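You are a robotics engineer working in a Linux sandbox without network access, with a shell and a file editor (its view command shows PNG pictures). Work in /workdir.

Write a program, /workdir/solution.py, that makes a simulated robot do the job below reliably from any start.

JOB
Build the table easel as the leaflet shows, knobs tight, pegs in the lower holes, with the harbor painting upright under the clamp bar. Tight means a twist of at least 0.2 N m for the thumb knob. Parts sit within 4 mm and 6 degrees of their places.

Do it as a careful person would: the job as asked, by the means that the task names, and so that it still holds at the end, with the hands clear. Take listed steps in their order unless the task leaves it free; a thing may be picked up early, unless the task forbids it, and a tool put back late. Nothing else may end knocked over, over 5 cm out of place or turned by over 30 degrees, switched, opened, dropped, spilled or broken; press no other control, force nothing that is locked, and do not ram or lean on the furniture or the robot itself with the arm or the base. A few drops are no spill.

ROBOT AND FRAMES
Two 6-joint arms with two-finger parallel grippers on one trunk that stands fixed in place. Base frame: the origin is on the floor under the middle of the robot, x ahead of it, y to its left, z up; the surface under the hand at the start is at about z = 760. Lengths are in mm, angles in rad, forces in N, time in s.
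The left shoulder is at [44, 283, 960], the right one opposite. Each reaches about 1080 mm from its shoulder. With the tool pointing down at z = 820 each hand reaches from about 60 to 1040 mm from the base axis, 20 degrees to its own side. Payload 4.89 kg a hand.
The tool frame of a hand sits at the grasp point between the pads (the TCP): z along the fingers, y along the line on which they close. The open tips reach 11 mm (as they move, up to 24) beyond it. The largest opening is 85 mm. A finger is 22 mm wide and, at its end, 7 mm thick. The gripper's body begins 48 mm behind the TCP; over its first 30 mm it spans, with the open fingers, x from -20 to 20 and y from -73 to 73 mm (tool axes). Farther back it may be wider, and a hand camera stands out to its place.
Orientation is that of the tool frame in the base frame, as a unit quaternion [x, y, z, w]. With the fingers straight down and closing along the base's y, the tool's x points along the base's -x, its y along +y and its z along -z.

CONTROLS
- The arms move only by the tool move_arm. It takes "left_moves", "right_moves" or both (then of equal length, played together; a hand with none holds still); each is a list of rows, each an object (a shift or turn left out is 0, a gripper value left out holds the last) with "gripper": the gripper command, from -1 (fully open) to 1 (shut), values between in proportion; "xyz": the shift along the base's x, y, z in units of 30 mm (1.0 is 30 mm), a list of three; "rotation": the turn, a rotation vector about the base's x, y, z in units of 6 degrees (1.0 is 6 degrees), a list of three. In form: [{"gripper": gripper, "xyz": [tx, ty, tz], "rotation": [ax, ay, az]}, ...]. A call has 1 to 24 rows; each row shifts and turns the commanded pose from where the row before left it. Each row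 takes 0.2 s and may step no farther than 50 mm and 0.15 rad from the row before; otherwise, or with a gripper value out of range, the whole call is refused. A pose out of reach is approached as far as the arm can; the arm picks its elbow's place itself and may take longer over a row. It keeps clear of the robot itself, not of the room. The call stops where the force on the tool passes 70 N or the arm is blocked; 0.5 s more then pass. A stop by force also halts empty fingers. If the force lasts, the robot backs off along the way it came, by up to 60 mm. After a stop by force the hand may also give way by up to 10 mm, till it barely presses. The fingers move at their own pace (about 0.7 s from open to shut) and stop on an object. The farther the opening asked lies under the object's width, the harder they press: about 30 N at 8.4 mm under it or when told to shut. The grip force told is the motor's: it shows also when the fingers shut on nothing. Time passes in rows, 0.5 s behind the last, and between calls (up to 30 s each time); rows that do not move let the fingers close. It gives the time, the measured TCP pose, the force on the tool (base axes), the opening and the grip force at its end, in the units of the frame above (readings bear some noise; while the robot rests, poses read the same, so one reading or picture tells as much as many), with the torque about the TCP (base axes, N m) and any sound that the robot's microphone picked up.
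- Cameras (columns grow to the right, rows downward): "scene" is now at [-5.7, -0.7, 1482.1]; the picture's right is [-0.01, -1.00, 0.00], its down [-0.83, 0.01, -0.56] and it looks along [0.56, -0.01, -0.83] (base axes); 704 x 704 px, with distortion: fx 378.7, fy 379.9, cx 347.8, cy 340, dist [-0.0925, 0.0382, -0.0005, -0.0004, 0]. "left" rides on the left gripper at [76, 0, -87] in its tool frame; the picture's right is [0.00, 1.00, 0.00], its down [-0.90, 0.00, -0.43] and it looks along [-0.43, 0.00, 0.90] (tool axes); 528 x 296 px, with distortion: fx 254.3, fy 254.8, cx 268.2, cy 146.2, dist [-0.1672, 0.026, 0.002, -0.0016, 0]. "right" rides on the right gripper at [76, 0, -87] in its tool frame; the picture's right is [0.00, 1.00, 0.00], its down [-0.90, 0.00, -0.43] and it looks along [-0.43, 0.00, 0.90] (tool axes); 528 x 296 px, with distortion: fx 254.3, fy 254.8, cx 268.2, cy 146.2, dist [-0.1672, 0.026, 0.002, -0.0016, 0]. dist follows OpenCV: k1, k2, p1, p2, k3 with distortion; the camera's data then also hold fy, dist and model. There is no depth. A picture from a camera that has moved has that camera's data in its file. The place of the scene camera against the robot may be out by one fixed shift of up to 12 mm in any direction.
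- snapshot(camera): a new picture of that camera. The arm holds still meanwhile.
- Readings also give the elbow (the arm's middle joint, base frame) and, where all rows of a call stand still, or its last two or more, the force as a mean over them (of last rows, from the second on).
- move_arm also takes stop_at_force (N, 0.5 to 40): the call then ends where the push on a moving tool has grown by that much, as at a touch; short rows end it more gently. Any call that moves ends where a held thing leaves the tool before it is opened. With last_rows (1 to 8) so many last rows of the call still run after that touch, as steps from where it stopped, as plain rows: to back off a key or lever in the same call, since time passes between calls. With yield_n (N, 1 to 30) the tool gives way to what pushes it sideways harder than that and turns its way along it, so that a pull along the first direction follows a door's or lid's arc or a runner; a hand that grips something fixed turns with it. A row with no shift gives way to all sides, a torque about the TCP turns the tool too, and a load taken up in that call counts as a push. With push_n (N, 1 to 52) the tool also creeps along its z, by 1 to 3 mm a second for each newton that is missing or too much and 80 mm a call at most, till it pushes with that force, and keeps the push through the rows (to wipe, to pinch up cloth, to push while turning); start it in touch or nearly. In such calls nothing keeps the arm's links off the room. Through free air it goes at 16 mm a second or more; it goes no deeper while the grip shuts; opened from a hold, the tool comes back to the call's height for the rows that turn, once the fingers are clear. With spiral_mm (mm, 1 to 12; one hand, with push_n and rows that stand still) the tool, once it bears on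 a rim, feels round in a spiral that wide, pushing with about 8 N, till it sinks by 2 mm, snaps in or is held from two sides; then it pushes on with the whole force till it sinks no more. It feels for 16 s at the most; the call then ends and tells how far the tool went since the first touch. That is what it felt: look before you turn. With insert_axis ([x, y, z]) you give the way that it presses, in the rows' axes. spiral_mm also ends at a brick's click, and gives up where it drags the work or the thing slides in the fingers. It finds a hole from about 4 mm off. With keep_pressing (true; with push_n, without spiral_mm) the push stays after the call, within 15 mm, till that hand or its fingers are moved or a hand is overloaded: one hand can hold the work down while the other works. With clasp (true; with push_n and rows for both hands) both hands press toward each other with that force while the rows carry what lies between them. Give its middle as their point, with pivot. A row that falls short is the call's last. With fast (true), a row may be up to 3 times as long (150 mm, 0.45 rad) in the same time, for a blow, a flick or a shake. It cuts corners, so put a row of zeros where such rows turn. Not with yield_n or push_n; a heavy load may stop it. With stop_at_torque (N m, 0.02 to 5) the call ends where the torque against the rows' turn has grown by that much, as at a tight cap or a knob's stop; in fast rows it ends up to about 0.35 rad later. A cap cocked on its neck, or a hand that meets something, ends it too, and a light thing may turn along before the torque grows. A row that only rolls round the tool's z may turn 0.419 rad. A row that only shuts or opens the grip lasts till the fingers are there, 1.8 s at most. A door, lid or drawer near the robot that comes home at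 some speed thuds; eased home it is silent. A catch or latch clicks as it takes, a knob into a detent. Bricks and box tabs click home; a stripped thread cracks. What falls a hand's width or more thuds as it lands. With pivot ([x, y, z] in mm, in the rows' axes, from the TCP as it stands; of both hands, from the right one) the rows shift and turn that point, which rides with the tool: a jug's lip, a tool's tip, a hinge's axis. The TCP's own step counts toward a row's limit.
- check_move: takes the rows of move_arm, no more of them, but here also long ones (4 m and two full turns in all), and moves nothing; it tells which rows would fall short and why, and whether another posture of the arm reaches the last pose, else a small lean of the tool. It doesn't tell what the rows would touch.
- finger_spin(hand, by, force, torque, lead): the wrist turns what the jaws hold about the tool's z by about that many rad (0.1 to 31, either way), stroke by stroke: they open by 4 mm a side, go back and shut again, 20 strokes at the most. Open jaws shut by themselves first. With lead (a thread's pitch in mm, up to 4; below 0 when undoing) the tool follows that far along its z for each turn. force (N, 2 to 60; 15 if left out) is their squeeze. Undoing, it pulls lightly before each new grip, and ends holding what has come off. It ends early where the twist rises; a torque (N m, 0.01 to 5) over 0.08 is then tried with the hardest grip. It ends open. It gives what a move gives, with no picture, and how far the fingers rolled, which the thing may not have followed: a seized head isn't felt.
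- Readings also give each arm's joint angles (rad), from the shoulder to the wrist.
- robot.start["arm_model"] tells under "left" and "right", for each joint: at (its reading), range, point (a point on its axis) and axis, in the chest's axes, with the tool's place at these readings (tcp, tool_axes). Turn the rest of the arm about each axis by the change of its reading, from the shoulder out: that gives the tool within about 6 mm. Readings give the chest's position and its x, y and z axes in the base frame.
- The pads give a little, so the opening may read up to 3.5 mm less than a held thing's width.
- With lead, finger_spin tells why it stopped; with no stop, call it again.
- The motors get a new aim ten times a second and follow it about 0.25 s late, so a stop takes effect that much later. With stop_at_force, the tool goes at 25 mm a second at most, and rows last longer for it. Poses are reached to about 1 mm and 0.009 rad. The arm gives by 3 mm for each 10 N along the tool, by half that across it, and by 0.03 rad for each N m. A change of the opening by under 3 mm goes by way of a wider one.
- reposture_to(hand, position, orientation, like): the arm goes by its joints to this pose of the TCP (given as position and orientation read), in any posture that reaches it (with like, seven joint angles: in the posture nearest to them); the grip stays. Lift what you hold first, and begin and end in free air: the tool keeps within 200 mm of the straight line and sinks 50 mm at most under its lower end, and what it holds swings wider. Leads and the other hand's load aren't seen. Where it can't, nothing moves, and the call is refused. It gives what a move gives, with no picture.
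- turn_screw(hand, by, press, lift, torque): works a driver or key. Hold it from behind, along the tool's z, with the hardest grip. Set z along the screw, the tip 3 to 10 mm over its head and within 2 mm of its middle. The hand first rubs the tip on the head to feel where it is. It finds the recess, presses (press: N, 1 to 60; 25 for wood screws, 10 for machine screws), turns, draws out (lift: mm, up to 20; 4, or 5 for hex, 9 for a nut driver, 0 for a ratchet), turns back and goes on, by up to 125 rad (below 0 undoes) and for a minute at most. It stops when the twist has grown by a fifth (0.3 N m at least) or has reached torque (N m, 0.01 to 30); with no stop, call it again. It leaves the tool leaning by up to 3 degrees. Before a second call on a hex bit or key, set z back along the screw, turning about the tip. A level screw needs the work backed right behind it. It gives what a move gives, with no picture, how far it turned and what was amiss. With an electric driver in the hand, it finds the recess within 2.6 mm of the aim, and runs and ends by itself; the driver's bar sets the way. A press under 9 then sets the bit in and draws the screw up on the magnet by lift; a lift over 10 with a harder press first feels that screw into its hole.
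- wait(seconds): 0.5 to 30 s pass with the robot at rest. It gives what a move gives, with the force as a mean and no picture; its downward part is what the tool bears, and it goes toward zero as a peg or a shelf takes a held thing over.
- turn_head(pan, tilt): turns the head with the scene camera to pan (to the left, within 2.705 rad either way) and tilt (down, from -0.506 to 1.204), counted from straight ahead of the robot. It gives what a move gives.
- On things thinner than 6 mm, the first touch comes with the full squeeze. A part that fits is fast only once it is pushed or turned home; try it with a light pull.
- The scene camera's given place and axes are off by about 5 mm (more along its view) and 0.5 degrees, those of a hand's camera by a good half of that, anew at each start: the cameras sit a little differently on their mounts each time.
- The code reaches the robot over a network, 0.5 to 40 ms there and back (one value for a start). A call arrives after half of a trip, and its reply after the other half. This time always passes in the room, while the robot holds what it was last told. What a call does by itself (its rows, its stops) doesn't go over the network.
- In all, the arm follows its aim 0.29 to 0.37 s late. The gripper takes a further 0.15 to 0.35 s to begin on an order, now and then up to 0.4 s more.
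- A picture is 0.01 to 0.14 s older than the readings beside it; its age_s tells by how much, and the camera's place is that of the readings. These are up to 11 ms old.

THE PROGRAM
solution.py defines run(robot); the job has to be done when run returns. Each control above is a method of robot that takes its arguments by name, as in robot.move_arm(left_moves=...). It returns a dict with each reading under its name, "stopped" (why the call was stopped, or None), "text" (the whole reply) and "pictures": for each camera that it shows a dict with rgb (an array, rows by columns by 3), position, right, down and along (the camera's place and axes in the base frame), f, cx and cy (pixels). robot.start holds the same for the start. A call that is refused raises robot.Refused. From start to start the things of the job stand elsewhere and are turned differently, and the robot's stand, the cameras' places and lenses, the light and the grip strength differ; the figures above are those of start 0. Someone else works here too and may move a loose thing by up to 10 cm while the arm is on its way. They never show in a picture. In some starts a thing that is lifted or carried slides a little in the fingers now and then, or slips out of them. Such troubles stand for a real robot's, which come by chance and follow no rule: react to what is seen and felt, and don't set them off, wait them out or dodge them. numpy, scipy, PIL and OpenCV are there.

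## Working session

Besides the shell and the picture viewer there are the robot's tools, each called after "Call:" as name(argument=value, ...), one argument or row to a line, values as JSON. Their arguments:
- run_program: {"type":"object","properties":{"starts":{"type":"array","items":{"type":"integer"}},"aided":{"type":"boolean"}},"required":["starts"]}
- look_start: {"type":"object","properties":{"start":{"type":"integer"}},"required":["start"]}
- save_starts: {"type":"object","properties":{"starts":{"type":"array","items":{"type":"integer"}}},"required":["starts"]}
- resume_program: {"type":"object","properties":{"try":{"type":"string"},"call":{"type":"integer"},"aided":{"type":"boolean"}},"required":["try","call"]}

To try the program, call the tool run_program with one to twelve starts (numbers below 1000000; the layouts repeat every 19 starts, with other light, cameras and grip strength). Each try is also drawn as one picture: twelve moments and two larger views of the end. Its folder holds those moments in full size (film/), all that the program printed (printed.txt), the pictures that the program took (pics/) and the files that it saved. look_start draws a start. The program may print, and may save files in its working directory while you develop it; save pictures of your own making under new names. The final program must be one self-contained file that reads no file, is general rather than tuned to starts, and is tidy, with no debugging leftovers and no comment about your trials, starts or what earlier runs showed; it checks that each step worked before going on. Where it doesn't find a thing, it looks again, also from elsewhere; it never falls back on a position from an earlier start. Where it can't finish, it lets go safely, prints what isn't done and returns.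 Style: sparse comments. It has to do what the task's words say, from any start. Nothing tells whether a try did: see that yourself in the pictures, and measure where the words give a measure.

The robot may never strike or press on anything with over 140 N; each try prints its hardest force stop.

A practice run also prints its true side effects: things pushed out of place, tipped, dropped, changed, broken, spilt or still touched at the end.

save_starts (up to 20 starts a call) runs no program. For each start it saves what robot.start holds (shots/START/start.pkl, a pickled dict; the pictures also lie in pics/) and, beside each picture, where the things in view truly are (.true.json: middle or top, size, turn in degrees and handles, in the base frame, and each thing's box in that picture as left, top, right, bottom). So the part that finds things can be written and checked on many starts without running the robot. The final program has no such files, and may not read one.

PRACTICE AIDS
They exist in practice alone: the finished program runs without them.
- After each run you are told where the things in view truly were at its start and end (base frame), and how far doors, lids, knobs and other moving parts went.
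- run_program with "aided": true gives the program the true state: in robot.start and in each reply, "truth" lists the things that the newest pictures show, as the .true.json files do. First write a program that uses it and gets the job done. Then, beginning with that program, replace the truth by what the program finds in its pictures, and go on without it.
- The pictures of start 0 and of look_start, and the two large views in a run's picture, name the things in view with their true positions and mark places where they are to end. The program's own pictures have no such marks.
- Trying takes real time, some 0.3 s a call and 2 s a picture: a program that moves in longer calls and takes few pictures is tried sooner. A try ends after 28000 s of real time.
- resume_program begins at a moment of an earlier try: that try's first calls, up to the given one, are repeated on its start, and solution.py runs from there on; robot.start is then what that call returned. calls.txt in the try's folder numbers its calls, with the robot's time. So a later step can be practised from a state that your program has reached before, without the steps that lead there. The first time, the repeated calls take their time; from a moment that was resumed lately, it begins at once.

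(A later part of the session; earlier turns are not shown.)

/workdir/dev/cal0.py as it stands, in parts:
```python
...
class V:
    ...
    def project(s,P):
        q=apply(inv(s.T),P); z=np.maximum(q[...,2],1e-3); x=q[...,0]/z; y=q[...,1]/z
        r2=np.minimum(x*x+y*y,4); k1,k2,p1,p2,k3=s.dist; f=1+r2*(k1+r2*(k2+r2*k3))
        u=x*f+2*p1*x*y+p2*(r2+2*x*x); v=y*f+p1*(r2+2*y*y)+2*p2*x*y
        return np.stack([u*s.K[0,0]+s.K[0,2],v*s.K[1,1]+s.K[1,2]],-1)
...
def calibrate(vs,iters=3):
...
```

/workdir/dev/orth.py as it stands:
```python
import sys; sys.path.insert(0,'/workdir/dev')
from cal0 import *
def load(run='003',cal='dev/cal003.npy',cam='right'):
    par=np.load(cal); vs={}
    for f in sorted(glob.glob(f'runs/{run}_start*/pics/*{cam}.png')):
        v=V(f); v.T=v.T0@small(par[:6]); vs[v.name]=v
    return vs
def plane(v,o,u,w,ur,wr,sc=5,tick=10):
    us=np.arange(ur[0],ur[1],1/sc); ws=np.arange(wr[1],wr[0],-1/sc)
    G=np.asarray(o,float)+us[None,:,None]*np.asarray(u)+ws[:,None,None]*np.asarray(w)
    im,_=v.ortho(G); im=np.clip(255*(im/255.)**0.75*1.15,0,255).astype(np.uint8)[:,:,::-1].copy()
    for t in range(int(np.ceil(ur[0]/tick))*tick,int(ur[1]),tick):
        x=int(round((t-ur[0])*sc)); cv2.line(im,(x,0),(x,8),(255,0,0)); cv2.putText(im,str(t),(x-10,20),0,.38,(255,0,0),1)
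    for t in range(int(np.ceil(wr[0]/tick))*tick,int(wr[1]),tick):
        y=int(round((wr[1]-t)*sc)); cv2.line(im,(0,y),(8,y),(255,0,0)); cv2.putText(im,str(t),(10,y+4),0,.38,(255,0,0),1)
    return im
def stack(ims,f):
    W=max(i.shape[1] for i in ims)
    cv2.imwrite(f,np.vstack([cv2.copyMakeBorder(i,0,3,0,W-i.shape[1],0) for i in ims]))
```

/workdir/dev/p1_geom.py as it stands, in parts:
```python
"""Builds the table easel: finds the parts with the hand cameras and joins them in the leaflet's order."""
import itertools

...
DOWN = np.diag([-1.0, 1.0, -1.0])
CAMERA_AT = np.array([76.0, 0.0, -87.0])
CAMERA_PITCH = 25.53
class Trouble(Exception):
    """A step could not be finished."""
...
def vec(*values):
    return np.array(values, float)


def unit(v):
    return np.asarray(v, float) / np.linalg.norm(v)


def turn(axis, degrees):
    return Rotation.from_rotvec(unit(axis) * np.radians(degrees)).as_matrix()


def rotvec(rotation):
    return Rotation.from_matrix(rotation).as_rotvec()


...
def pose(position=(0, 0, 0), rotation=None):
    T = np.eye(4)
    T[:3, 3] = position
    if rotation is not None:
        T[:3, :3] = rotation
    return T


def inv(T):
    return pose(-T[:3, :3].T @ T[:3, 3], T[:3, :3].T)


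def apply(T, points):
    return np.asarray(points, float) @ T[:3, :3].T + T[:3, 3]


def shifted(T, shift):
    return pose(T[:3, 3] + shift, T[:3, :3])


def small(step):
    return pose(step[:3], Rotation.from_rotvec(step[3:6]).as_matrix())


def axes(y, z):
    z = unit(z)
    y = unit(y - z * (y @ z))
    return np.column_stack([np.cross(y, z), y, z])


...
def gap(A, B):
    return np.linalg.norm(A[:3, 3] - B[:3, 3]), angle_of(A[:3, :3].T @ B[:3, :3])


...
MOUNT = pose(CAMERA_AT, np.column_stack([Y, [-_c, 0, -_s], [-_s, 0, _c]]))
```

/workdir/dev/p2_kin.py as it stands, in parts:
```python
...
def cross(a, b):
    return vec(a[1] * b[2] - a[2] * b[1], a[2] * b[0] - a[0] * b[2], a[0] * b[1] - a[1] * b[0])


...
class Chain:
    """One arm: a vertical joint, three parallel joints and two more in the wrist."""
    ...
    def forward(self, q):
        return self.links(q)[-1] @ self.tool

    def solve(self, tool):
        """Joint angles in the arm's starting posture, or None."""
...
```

View /workdir/pics/m.png

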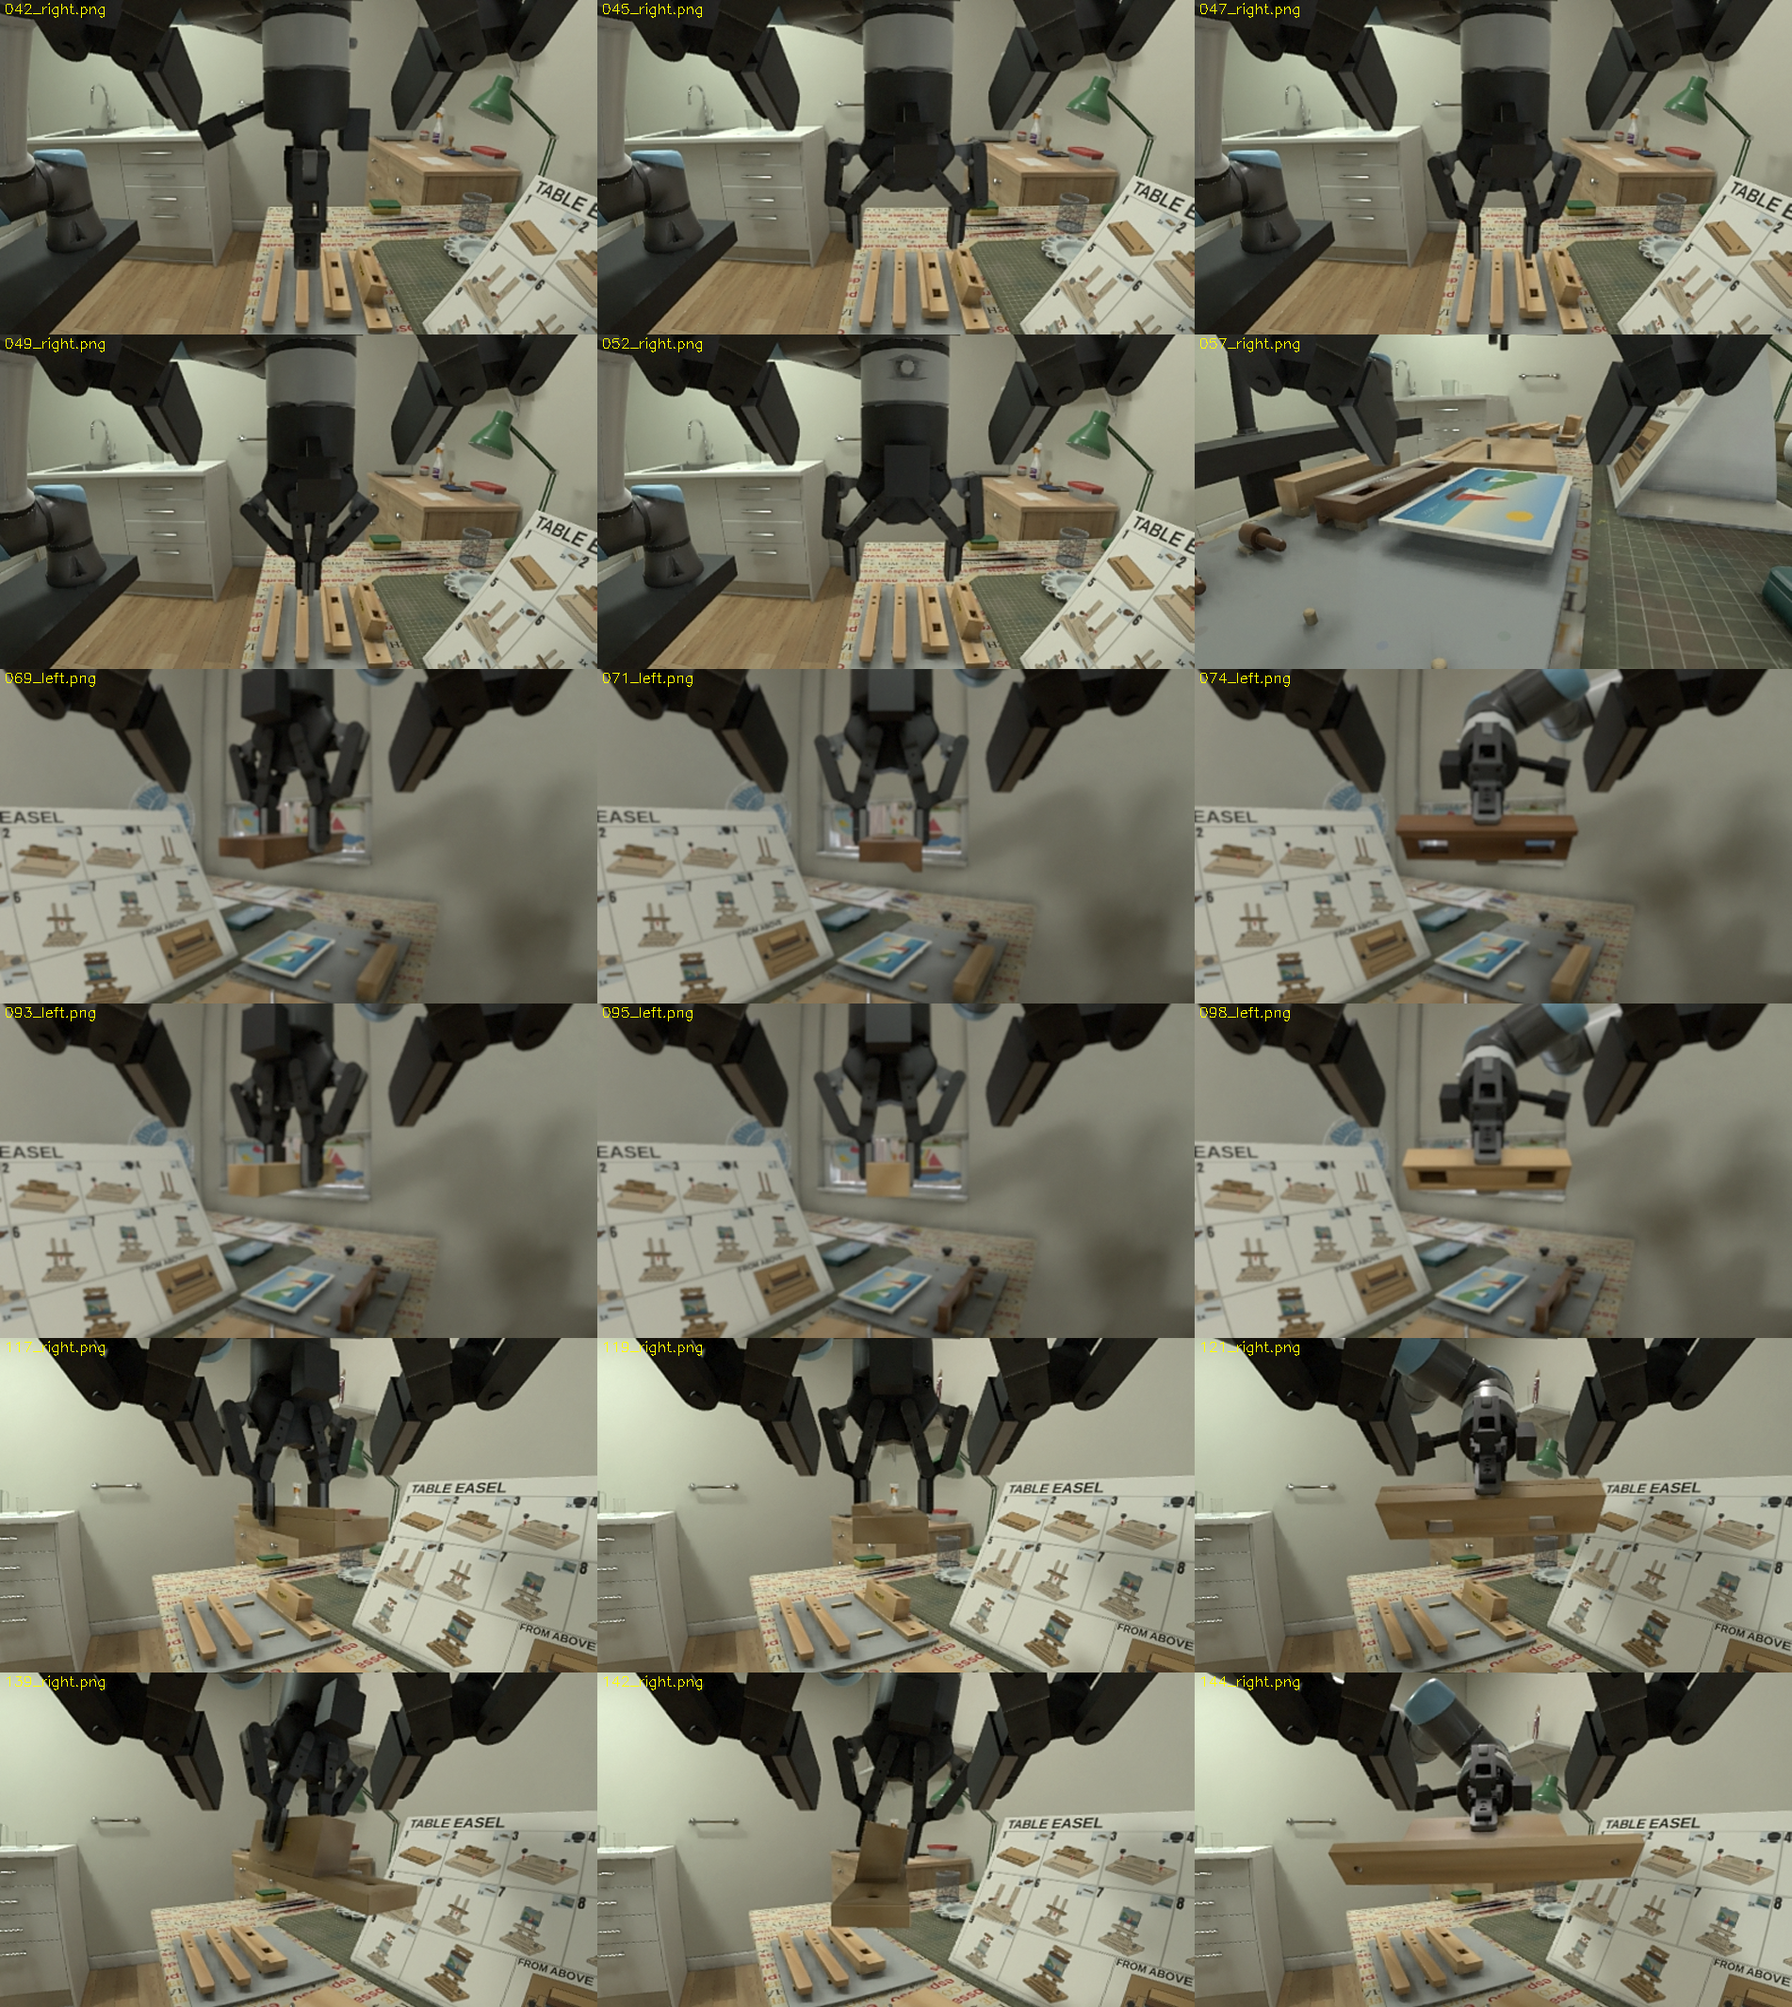

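```bash
cd /workdir; python3 - <<'EOF'
import sys; sys.path.insert(0,'/workdir/dev')
from orth import *
vs=load('004')
o=[620,100,1000]
a=plane(vs['042'],o,X,Z,(-110,70),(-30,190),2.6,20)
b=plane(vs['045'],[620,88,1000],X,Z,(-90,90),(-30,190),2.6,20)
c=plane(vs['047'],[620,88,1000],X,Z,(-80,80),(-30,190),2.6,20)
d=plane(vs['049'],[620,88,1000],X,Z,(-80,80),(-30,190),2.6,20)
r1=np.hstack([a,b,c,d])
# rail profile: end plane
R=turn(Z,30); 
e=plane(vs['142'],np.array([620,60,1000])+turn(Z,-32)@[0,-66,0],turn(Z,-32)@X,Z,(-45,45),(-60,25),6,5)
f=plane(vs['142'],np.array([620,60,1000])+turn(Z,-32)@[0,-124,0],turn(Z,-32)@X,Z,(-45,45),(-60,25),6,5)
g=plane(vs['119'],np.array([620,60,1000])+turn(Z,-32)@[0,-95,0],turn(Z,-32)@X,Z,(-45,45),(-60,25),6,5)
stack([r1,np.hstack([e,f,g])],'pics/m.png')
EOF
```

```text
(no output)
```

View /workdir/pics/m.png

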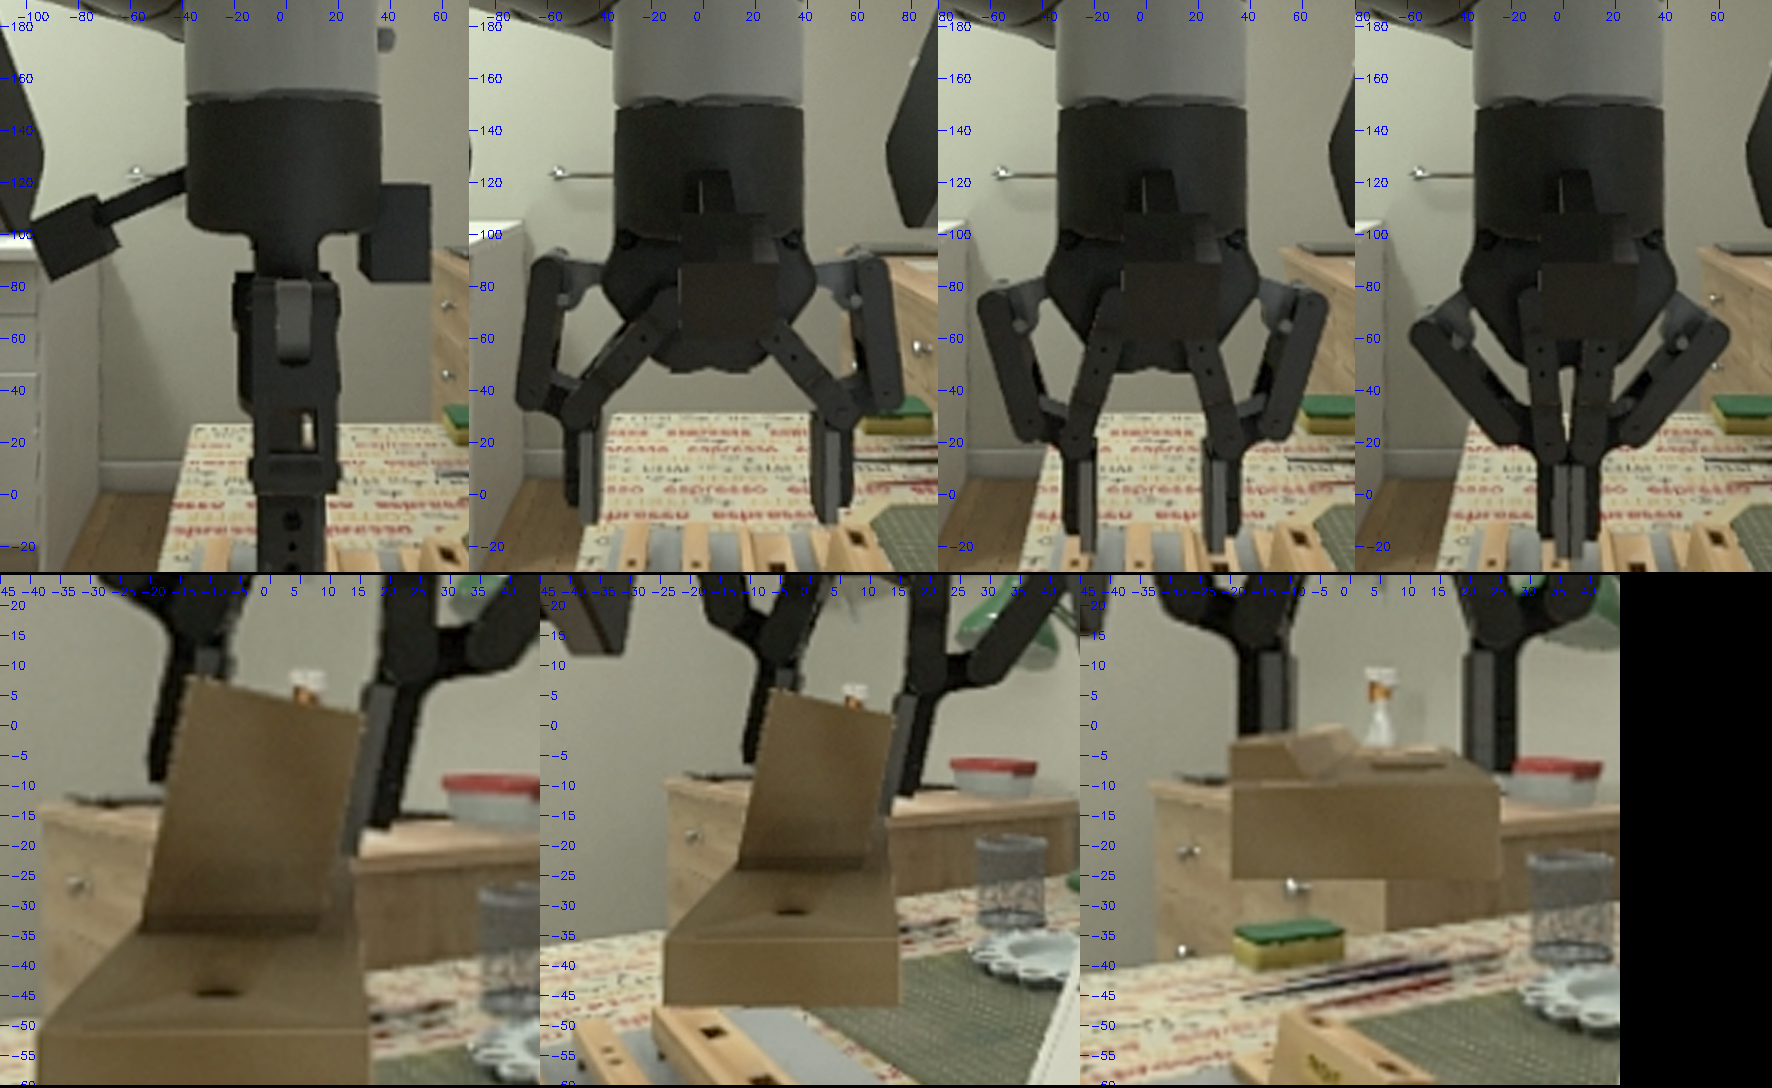

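```bash
cd /workdir
cat > /tmp/t.py <<'EOF'
import sys; sys.path.insert(0,'/workdir/dev')
from cal0 import *
fs=sorted(glob.glob('runs/003_start0/pics/*right.png'))[1:]
vs=[V(f) for i,f in enumerate(fs) if i not in (19,22,25)]
par,M,R=calibrate(vs,2)
def pix(v,r): return v.project(apply(v.T,r))
M2=[]
for (i,j,a,b),r in zip(M,R):
    k=np.linalg.norm(r,axis=1)<1.5
    if k.sum()>2: M2.append((i,j,pix(vs[i],a[k]),pix(vs[j],b[k])))
import pickle; pickle.dump((M2,[v.T0 for v in vs],vs[0].K,vs[0].dist,par),open('/tmp/M2.pkl','wb'))
EOF
python3 /tmp/t.py; cat > /tmp/t2.py <<'EOF'
import sys,pickle; sys.path.insert(0,'/workdir/dev')
from cal0 import *
M2,T0,K,dist,par=pickle.load(open('/tmp/M2.pkl','rb'))
I=np.concatenate([[m[0]]*len(m[2]) for m in M2]);J=np.concatenate([[m[1]]*len(m[2]) for m in M2]);A=np.vstack([m[2] for m in M2]);B=np.vstack([m[3] for m in M2]);T0=np.array(T0)
def res(p):
    K2=K+[[p[7],0,p[9]],[0,p[8],p[10]],[0,0,0]]; d2=dist+[p[11],p[12],p[13],p[14],0]
    T=T0@small(p[:6])
    def hit(i,uv):
        n=cv2.undistortPointsIter(uv.reshape(-1,1,2),K2,d2,None,None,(3,40,1e-10)).reshape(-1,2); n=np.column_stack([n,np.ones(len(n))])
        d=np.einsum('nij,nj->ni',T[i,:3,:3],n); c=T[i,:3,3]; return (c+d*((p[6]-c[:,2])/d[:,2])[:,None])[:,:2]
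    return (hit(I,A)-hit(J,B)).ravel()
for free in [range(7),range(9),range(11),range(13),range(15)]:
    free=list(free); p0=np.zeros(15); p0[:7]=par[:7]
    def f(x):
        p=p0.copy(); p[free]=x; return res(p)
    r=least_squares(f,p0[free],loss='cauchy',f_scale=.3,x_scale='jac'); x=r.x.copy(); x[3:6]=np.degrees(x[3:6])
    print(np.median(np.abs(r.fun)).round(3),x.round(3))
EOF
python3 /tmp/t2.py
```

```text
1986 0.234 [ 2.13  2.22 -2.58] [-0.29  -0.068  0.051] 759.7
2036 0.204 [ 2.15  2.16 -2.55] [-0.308 -0.07   0.052] 759.66
0.197 [ 2.15000e+00  2.17200e+00 -2.55500e+00 -3.07000e-01 -7.00000e-02
  5.20000e-02  7.59666e+02]
0.194 [ 2.15000e+00  2.19700e+00 -3.04200e+00 -3.03000e-01 -7.00000e-02
  5.50000e-02  7.59651e+02  4.32000e-01  3.33000e-01]
0.19 [ 1.80700e+00  2.36400e+00 -3.13800e+00 -3.89000e-01 -2.03000e-01
  4.00000e-02  7.59683e+02  4.68000e-01  3.52000e-01 -9.43000e-01
  5.19000e-01]
0.188 [ 1.81800e+00  2.34800e+00 -3.27200e+00 -3.76000e-01 -1.76000e-01
  5.20000e-02  7.59685e+02  8.96000e-01  7.05000e-01 -8.09000e-01
  4.17000e-01 -1.00000e-03  0.00000e+00]
0.188 [ 1.74800e+00  2.36100e+00 -3.20400e+00 -3.47000e-01  8.00000e-03
  5.70000e-02  7.59695e+02  8.00000e-01  5.74000e-01 -8.20000e-02
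  2.92000e-01 -1.00000e-03  0.00000e+00  0.00000e+00  0.00000e+00]
```

```bash
cd /workdir; cat >> dev/p1_geom.py <<'EOF'


class Boxes:
    """A set of oriented boxes, used both as solids and as things that block the view."""

    def __init__(self, centres=(), rotations=(), halves=()):
        self.centres = np.reshape(centres, (-1, 3)).astype(float)
        self.rotations = np.reshape(rotations, (-1, 3, 3)).astype(float)
        self.halves = np.reshape(halves, (-1, 3)).astype(float)

    def __len__(self):
        return len(self.centres)

    def __add__(self, other):
        return Boxes(np.vstack([self.centres, other.centres]), np.vstack([self.rotations, other.rotations]),
                     np.vstack([self.halves, other.halves]))

    def at(self, T):
        return Boxes(apply(T, self.centres), T[:3, :3] @ self.rotations, self.halves)

    def grown(self, by):
        return Boxes(self.centres, self.rotations, self.halves + by)

    def corners(self):
        signs = np.array(list(itertools.product((-1, 1), repeat=3)))
        return (self.centres[:, None] + (signs * self.halves[:, None]) @ self.rotations.swapaxes(1, 2)).reshape(-1, 3)

    def local(self, points):
        return (points[None] - self.centres[:, None]) @ self.rotations

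    def contains(self, points):
        return (np.abs(self.local(points)) < self.halves[:, None]).all(2).any(0)

    def hides(self, eye, points):
        if not len(self) or not len(points):
            return np.zeros(len(points), bool)
        start = self.local(eye[None])
        ray = self.local(points) - start
        ray[np.abs(ray) < 1e-9] = 1e-9
        a, b = (-self.halves[:, None] - start) / ray, (self.halves[:, None] - start) / ray
        enter, leave = np.minimum(a, b).max(2), np.maximum(a, b).min(2)
        return ((enter < leave) & (enter < 1) & (leave > 0)).any(0)

    def distance(self, other, far=40.0):
        """The widest gap along any separating axis for the closest pair; negative when they overlap."""
        if not len(self) or not len(other):
            return far
        outside = np.maximum(np.abs(other.local(self.centres)) - other.halves[:, None], 0)
        j, i = np.nonzero(np.linalg.norm(outside, axis=2) - np.linalg.norm(self.halves, axis=1) < far)
        if not len(i):
            return far
        A, B = self.rotations[i].swapaxes(1, 2), other.rotations[j].swapaxes(1, 2)
        lines = np.concatenate([A, B, np.cross(A[:, :, None], B[:, None]).reshape(-1, 9, 3)], 1)
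        lengths = np.linalg.norm(lines, axis=2)
        spans = np.abs(lines @ (other.centres[j] - self.centres[i])[:, :, None])
        spans -= np.abs(lines @ self.rotations[i]) @ self.halves[i][:, :, None]
        spans -= np.abs(lines @ other.rotations[j]) @ other.halves[j][:, :, None]
        gaps = np.where(lengths > 0.01, spans[:, :, 0] / np.maximum(lengths, 0.01), -np.inf)
        return min(far, gaps.max(1).min())


def box(x, y, z, frame=None):
    spans = np.array([x, y, z], float)
    result = Boxes(spans.mean(1), np.eye(3), np.abs(spans[:, 1] - spans[:, 0]) / 2)
    return result if frame is None else result.at(frame)


def beam(start, end, across, half_across, half_other):
    start, end = np.asarray(start, float), np.asarray(end, float)
    return Boxes((start + end) / 2, axes(across, end - start),
                 [half_other, half_across, np.linalg.norm(end - start) / 2])


def tube(start, end, radius):
    across = np.eye(3)[np.abs(np.subtract(end, start)).argmin()]
    return beam(start, end, across, radius, 0.66 * radius) + beam(start, end, across, 0.66 * radius, radius)
EOF
cat >> dev/p2_kin.py <<'EOF'

    def solids(self):
        """The links' boxes at the starting posture, each with the index of the joint that carries it."""
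        p, w = self.points, self.axes
        inward = unit(p[4] - p[3])
        elbow = p[2] + inward * ((p[1] - p[2]) @ inward)
        onward, down = unit(self.wrist - p[4]), self.tool[:3, 2]
        return [(1, tube(p[1], elbow, 60) + tube(elbow + 65 * inward, p[2] - 50 * inward, 62)),
                (2, tube(p[2], p[3], 46) + tube(p[3] - 62 * inward, p[3] + 75 * inward, 44)),
                (3, tube(p[4] - 62 * onward, p[4] + 55 * onward, 44) + tube(p[4] - 60 * inward, p[4], 42)),
                (4, tube(self.wrist - 62 * down, self.wrist + 60 * down, 43) + tube(p[4], self.wrist, 42))]


def tip_reach(width):
    return np.sqrt(57.15 ** 2 - (width / 2 - 5) ** 2) - 32.6


@functools.lru_cache(maxsize=None)
def pads(width):
    half, tip = width / 2, tip_reach(width)
    pad = box((-11, 11), (half, half + 7.5), (tip - 37, tip))
    pad += box((-11, 11), (half + 7, half + 12.5), (tip - 40, tip - 6))
    return pad + pad.at(pose(rotation=turn(Z, 180)))


@functools.lru_cache(maxsize=None)
def linkage(width):
    half, tip = width / 2, tip_reach(width)
    knee = vec(0, np.interp(width, [0, 42, 85], [58, 62, 62]), np.interp(width, [0, 42, 85], [-63, -76, -88]))
    side = box((-19, 19), (half, half + 15), (tip - 52, tip - 37))
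    side += box((-14, 14), (half + 10, half + 30), (tip - 57, tip - 43))
    side += beam((0, half + 24, tip - 50), knee, X, 14, 7) + beam((0, half + 7.5, tip - 44), (0, 13, -76), X, 20, 6)
    side += beam(knee, (0, 30, -80), X, 8, 8)
    return side + side.at(pose(rotation=turn(Z, 180))) + box((-20, 20), (-40, 40), (-100, -48))


HOUSING = (tube((0, 0, -100), (0, 0, -185), 38) + box((-56, -28), (-16, 16), (-120, -80))
           + box((-15, 15), (-13, 13), (-26, 0), MOUNT) + beam((38, 0, -122), (76, 0, -104), Y, 8, 6))


@functools.lru_cache(maxsize=None)
def hand_solid(width):
    return pads(width) + linkage(width) + HOUSING
EOF
sed -i 's/^import itertools/import functools\nimport itertools/' dev/p1_geom.py
cat > dev/p3_view.py <<'EOF'


# ---------------------------------------------------------------- pictures

class Camera:
    """What has been learnt about one camera: its mounting error and the colour of the tablecloth in it."""

    def __init__(self):
        self.correction = np.eye(4)
        self.cloth = None


class View:
    def __init__(self, picture, camera, blockers):
        self.camera, self.blockers = camera, blockers
        self.rgb = np.asarray(picture["rgb"], np.float32)
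        rotation = np.column_stack([picture["right"], picture["down"], picture["along"]])
        self.given = pose(picture["position"], Rotation.from_matrix(rotation).as_matrix())
        self.K = np.array([[picture["f"], 0, picture["cx"]], [0, picture.get("fy", picture["f"]), picture["cy"]], Z])
        self.dist = np.asarray(picture.get("dist", np.zeros(5)), float)
        self.size = np.array(self.rgb.shape[1::-1])
        self.maps = {}

    @property
    def T(self):
        return self.given @ self.camera.correction

    @property
    def eye(self):
        return self.T[:3, 3]

    def project(self, points):
        q = apply(inv(self.T), points)
        depth = np.maximum(q[..., 2], 1e-3)
        x, y = q[..., 0] / depth, q[..., 1] / depth
        r2 = np.minimum(x * x + y * y, 3.0)
        k1, k2, p1, p2, k3 = self.dist
        radial = 1 + r2 * (k1 + r2 * (k2 + r2 * k3))
        u = x * radial + 2 * p1 * x * y + p2 * (r2 + 2 * x * x)
        v = y * radial + 2 * p2 * x * y + p1 * (r2 + 2 * y * y)
        uv = np.stack([u * self.K[0, 0] + self.K[0, 2], v * self.K[1, 1] + self.K[1, 2]], -1)
        return np.where(q[..., 2:] > 10, uv, -1000.0)

    def rays(self, uv):
        flat = cv2.undistortPointsIter(np.asarray(uv, float).reshape(-1, 1, 2), self.K, self.dist, None, None,
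                                       (cv2.TERM_CRITERIA_COUNT, 30, 0))
        return np.column_stack([flat.reshape(-1, 2), np.ones(len(flat))])

    def inside(self, uv, border=3):
        return ((uv > border) & (uv < self.size - 1 - border)).all(-1)

    def sample(self, image, uv):
        return cv2.remap(image, np.asarray(uv, np.float32), None, cv2.INTER_LINEAR)

    def unblocked(self):
        """1 where the robot does not hide the table."""
        if "unblocked" not in self.maps:
            uv = np.stack(np.meshgrid(np.arange(2, self.size[0], 4), np.arange(2, self.size[1], 4)), -1)
            far = apply(self.T, self.rays(uv) * 2000)
            hidden = np.concatenate([self.blockers.hides(self.eye, chunk) for chunk in np.array_split(far, 16)])
            free = cv2.resize((~hidden).reshape(uv.shape[:2]).astype(np.float32), tuple(self.size), interpolation=0)
            self.maps["unblocked"] = cv2.erode(free, np.ones((7, 7)), borderValue=0)
        return self.maps["unblocked"]


def level_grid(x, y, z, step):
    xs, ys = np.meshgrid(np.arange(*x, step), np.arange(*y, step), indexing="ij")
    return np.stack([xs, ys, np.full_like(xs, z, float)], -1)
EOF
cat > dev/p6_arm.py <<'EOF'


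# ---------------------------------------------------------------- arms

class Arm:
    def __init__(self, cell, name):
        self.cell, self.name = cell, name
        self.side = 1 if name == "left" else -1
        self.chain = Chain(cell.robot.start["arm_model"][name], np.array(cell.reading["chest position"]))
        self.link_solids = self.chain.solids()
        self.held = None
        self.grip = np.eye(4)

    def read(self, what):
        return np.array(self.cell.reading[f"{self.name}_{what}"], float)

    @property
    def other(self):
        return self.cell.arms["right" if self.name == "left" else "left"]

    @property
    def tool(self):
        return pose(self.read("position"), Rotation.from_quat(self.read("orientation")).as_matrix())

    @property
    def width(self):
        return int(np.clip(np.round(self.read("width")), 0, 85))

    @property
    def joints(self):
        return self.read("joint angles")[Chain.MOVING]

    def links(self, q):
        frames = self.chain.links(q)
        return [solid.at(frames[i]) for i, solid in self.link_solids]

    def solid(self):
        return sum(self.links(self.joints), hand_solid(self.width).at(self.tool))

    def surroundings(self, without=(), other_arm=True):
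        things = self.cell.obstacles(without=(self.held, *without))
        return things + self.other.solid().grown(14) if other_arm else things

    def clearance(self, tool, things, width=None, q=None, load=None):
        """The least gap between the arm at this pose and the given things; very negative when out of reach."""
        q = self.chain.solve(tool) if q is None else q
        if self.chain.margin(q) < 0.04:
            return -100.0
        upper, fore, *wrist = self.links(q)
        hand = hand_solid(self.width if width is None else width).at(tool)
        if load is not None:
            hand += load.at(tool)
        return min(hand.distance(things), sum(wrist, fore).distance(things) - 8, hand.distance(fore + upper) - 5)

    def load(self):
        return self.held.solid().at(inv(self.held.T)).at(self.grip) if self.held else None

    def rows(self, poses, start=None):
        result, last = [], self.tool if start is None else start
        for T in poses:
            result.append({"xyz": ((T[:3, 3] - last[:3, 3]) / 30).tolist(),
                           "rotation": (np.degrees(rotvec(T[:3, :3] @ last[:3, :3].T)) / 6).tolist()})
            last = T
        return result

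    def play(self, rows, **options):
        for first in range(0, len(rows), 24):
            reply = self.cell.call("move_arm", **{self.name + "_moves": rows[first:first + 24]}, **options)
            if reply["stopped"]:
                break
        return reply["stopped"]

    def glide(self, goal, step=20.0, **options):
        """A straight move; gives the reason if it was stopped."""
        return self.play(self.rows(straight(self.tool, goal, step)), **options)

    def slide(self, shift, step=20.0, **options):
        return self.glide(shifted(self.tool, shift), step, **options)

    def settle(self, goal, mm=0.45, degrees=0.15, tries=5):
        for _ in range(tries):
            off, tilt = gap(self.tool, goal)
            if off < mm and tilt < degrees:
                return
            self.play(self.rows(straight(self.tool, goal, 10.0)) + [{}, {}])

    def open_to(self, width):
        self.play([{"gripper": float(np.clip((42.5 - width) / 43.2, -1, 1)) if width < 85 else -1.0}])

    def shut(self):
        self.play([{"gripper": 1.0}])
        return float(self.read("width"))

    def leg(self, start, goal, things, load, margin):
        """Poses along a line, with the wrist turning the way that its joints allow; None if it is not free."""
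        qa, qb = self.chain.solve(start), self.chain.solve(goal)
        if qa is None or qb is None:
            return None
        count = int(max(2, gap(start, goal)[0] / 28, np.abs(qb - qa)[3:].sum() / 0.11)) + 1
        poses = [None] * count
        for i in sorted(range(count), key=lambda i: (i % 4 != 2, i)):
            s = (i + 1) / count
            between = qa + (qb - qa) * s
            T = pose(start[:3, 3] + (goal[:3, 3] - start[:3, 3]) * s, self.chain.forward(between)[:3, :3])
            q = self.chain.solve(T)
            if q is None or np.abs(q - between).max() > 1.0 or self.clearance(T, things, q=q, load=load) < margin:
                return None
            poses[i] = T
        return poses[:-1] + [goal]

    def detours(self, start, goal):
        yield []
        top = max(start[2, 3], goal[2, 3])
        for rise, back in [(0, 0), (50, 0), (0, 90), (120, 0), (60, 90), (200, 0), (130, 130), (280, 50)]:
            ends = [pose(vec(T[0, 3] - back, T[1, 3], top + rise), T[:3, :3]) for T in (start, goal)]
            yield ends
            yield ends[:1]
            yield ends[1:]
        random = np.random.default_rng(0)
        for _ in range(120):
            outs = [shifted(T, random.uniform(0, 110) * -T[:3, 2] + random.uniform(0, 120) * Z) for T in (start, goal)]
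            middle = pose(random.uniform([420, -250, 930], [680, 250, 1180]) + 200 * self.side * Y,
                          turn(Z, random.uniform(-90, 90)) @ DOWN)
            yield outs if random.random() < 0.3 else [outs[0], middle, outs[1]]

    def route(self, goal):
        things, load, start = self.surroundings(), self.load(), self.tool
        at_goal = self.clearance(goal, things, load=load)
        if at_goal < 0:
            return None
        margin = min(16.0, at_goal - 1, max(self.clearance(start, things, load=load), -4) - 1)
        for detour in self.detours(start, goal):
            if any(self.clearance(T, things, load=load) < margin for T in detour):
                continue
            legs = []
            for a, b in zip([start] + detour, detour + [goal]):
                if max(gap(a, b)) > 0.01:
                    legs.append(self.leg(a, b, things, load, margin))
                    if legs[-1] is None:
                        break
            else:
                return legs
        return None

    def travel(self, goal):
        legs = self.route(goal)
        if legs is None:
            raise Trouble(f"the {self.name} hand has no free way")
        poses, last = [], self.tool
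        for leg in legs:
            for i, T in enumerate(leg):
                poses += straight(last, T, 15.0 if i in (0, len(leg) - 1) else 45.0)
                last = T
            poses.append(last)
        stopped = self.play(self.rows(poses)) if poses else None
        off, tilt = gap(self.tool, goal)
        if stopped or off > 8 or tilt > 3:
            raise Trouble(f"the {self.name} hand did not arrive ({stopped or 'it fell short'})")

    def park(self):
        goal = pose((420, 420 * self.side, 1010), DOWN)
        if max(gap(self.tool, goal)) > 10:
            self.travel(goal)


def straight(start, goal, step):
    shift, twist = goal[:3, 3] - start[:3, 3], rotvec(goal[:3, :3] @ start[:3, :3].T)
    count = int(max(np.linalg.norm(shift) / step, np.linalg.norm(twist) / min(0.14, step / 150))) + 1
    return [pose(start[:3, 3] + shift * s, Rotation.from_rotvec(twist * s).as_matrix() @ start[:3, :3])
            for s in np.arange(1, count + 1) / count]


def looking_at(target, yaw, tilt, distance):
    """The tool pose whose camera looks at the target, leaning from the vertical toward the heading yaw."""
    rotation = turn(Z, yaw) @ turn(Y, CAMERA_PITCH - tilt) @ DOWN
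    return pose(target - rotation @ (MOUNT[:3, 2] * distance + CAMERA_AT), rotation)
EOF
cat > dev/x_survey.py <<'EOF'

class Cell:
    def __init__(self, robot):
        self.robot, self.reading = robot, robot.start
        self.arms = {name: Arm(self, name) for name in ("left", "right")}
    def call(self, name, **arguments):
        reply = getattr(self.robot, name)(**arguments)
        if "left_position" in reply:
            self.reading = reply
        return reply
    def obstacles(self, without=()):
        return box((380,1500),(-1000,1000),(600,830))+box((800,1100),(-300,350),(600,900))+box((860,1100),(-300,350),(600,1030))

SURVEY=[(690,130,0,10,340),(690,400,0,10,340),(650,440,-90,25,290),(640,480,0,55,260),(650,440,90,35,270),(620,130,55,35,300)]
def run(robot):
    import time
    c=Cell(robot); L,R=c.arms['left'],c.arms['right']
    t=time.time()
    L.park(); R.park()
    c.call('turn_head',pan=0.0,tilt=0.8); c.call('snapshot',camera='scene')
    for a in (R,L):
        for x,y,yaw,tilt,d in SURVEY:
            try: a.travel(looking_at(vec(x,y*a.side,760),-yaw*a.side,tilt,d))
            except Trouble as e: print(e,x,y,yaw); continue
            c.call('wait',seconds=0.5)
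            c.call('snapshot',camera=a.name)
        a.park()
    print(time.time()-t,time.process_time())
EOF
cat dev/p1_geom.py dev/p2_kin.py dev/p3_view.py dev/p6_arm.py dev/x_survey.py > solution.py
cat > dev/fake.py <<'EOF'
import pickle,numpy as np,sys,copy
from scipy.spatial.transform import Rotation
class Fake:
    class Refused(Exception): pass
    def __init__(s,n,ns):
        s.start=pickle.load(open(f'/workdir/shots/{n}/start.pkl','rb')); s.r=dict(s.start); s.ns=ns; s.rows=0
        s.ch={h:ns['Chain'](s.start['arm_model'][h],np.array(s.start['chest position'])) for h in('left','right')}
    def move_arm(s,left_moves=None,right_moves=None,**k):
        s.r=dict(s.r)
        for h,rows in(('left',left_moves),('right',right_moves)):
            for row in rows or []:
                s.rows+=1
                d=np.array(row.get('xyz',[0,0,0]))*30; w=np.radians(np.array(row.get('rotation',[0,0,0]))*6)
                assert np.linalg.norm(d)<=50 and np.linalg.norm(w)<=.15
                p=np.array(s.r[h+'_position'])+d; R=Rotation.from_rotvec(w)*Rotation.from_quat(s.r[h+'_orientation'])
                s.r[h+'_position']=p; s.r[h+'_orientation']=R.as_quat()
                q=s.ch[h].solve(s.ns['pose'](p,R.as_matrix())); s.r[h+'_joint angles']=np.insert(q,2,0)
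                if 'gripper' in row: s.r[h+'_width']=max(0,42.5-43.2*row['gripper'])
        return s.r
    def __getattr__(s,n): return lambda **k: s.r
if __name__=='__main__':
    ns={}; exec(open('/workdir/solution.py').read(),ns); f=Fake(int(sys.argv[1]),ns); ns['run'](f); print(f.rows)
EOF
python3 dev/fake.py 0; python3 dev/fake.py 1
```

```text
1.0687568187713623 2.427412236
299
1.0605497360229492 2.242825788
301
```

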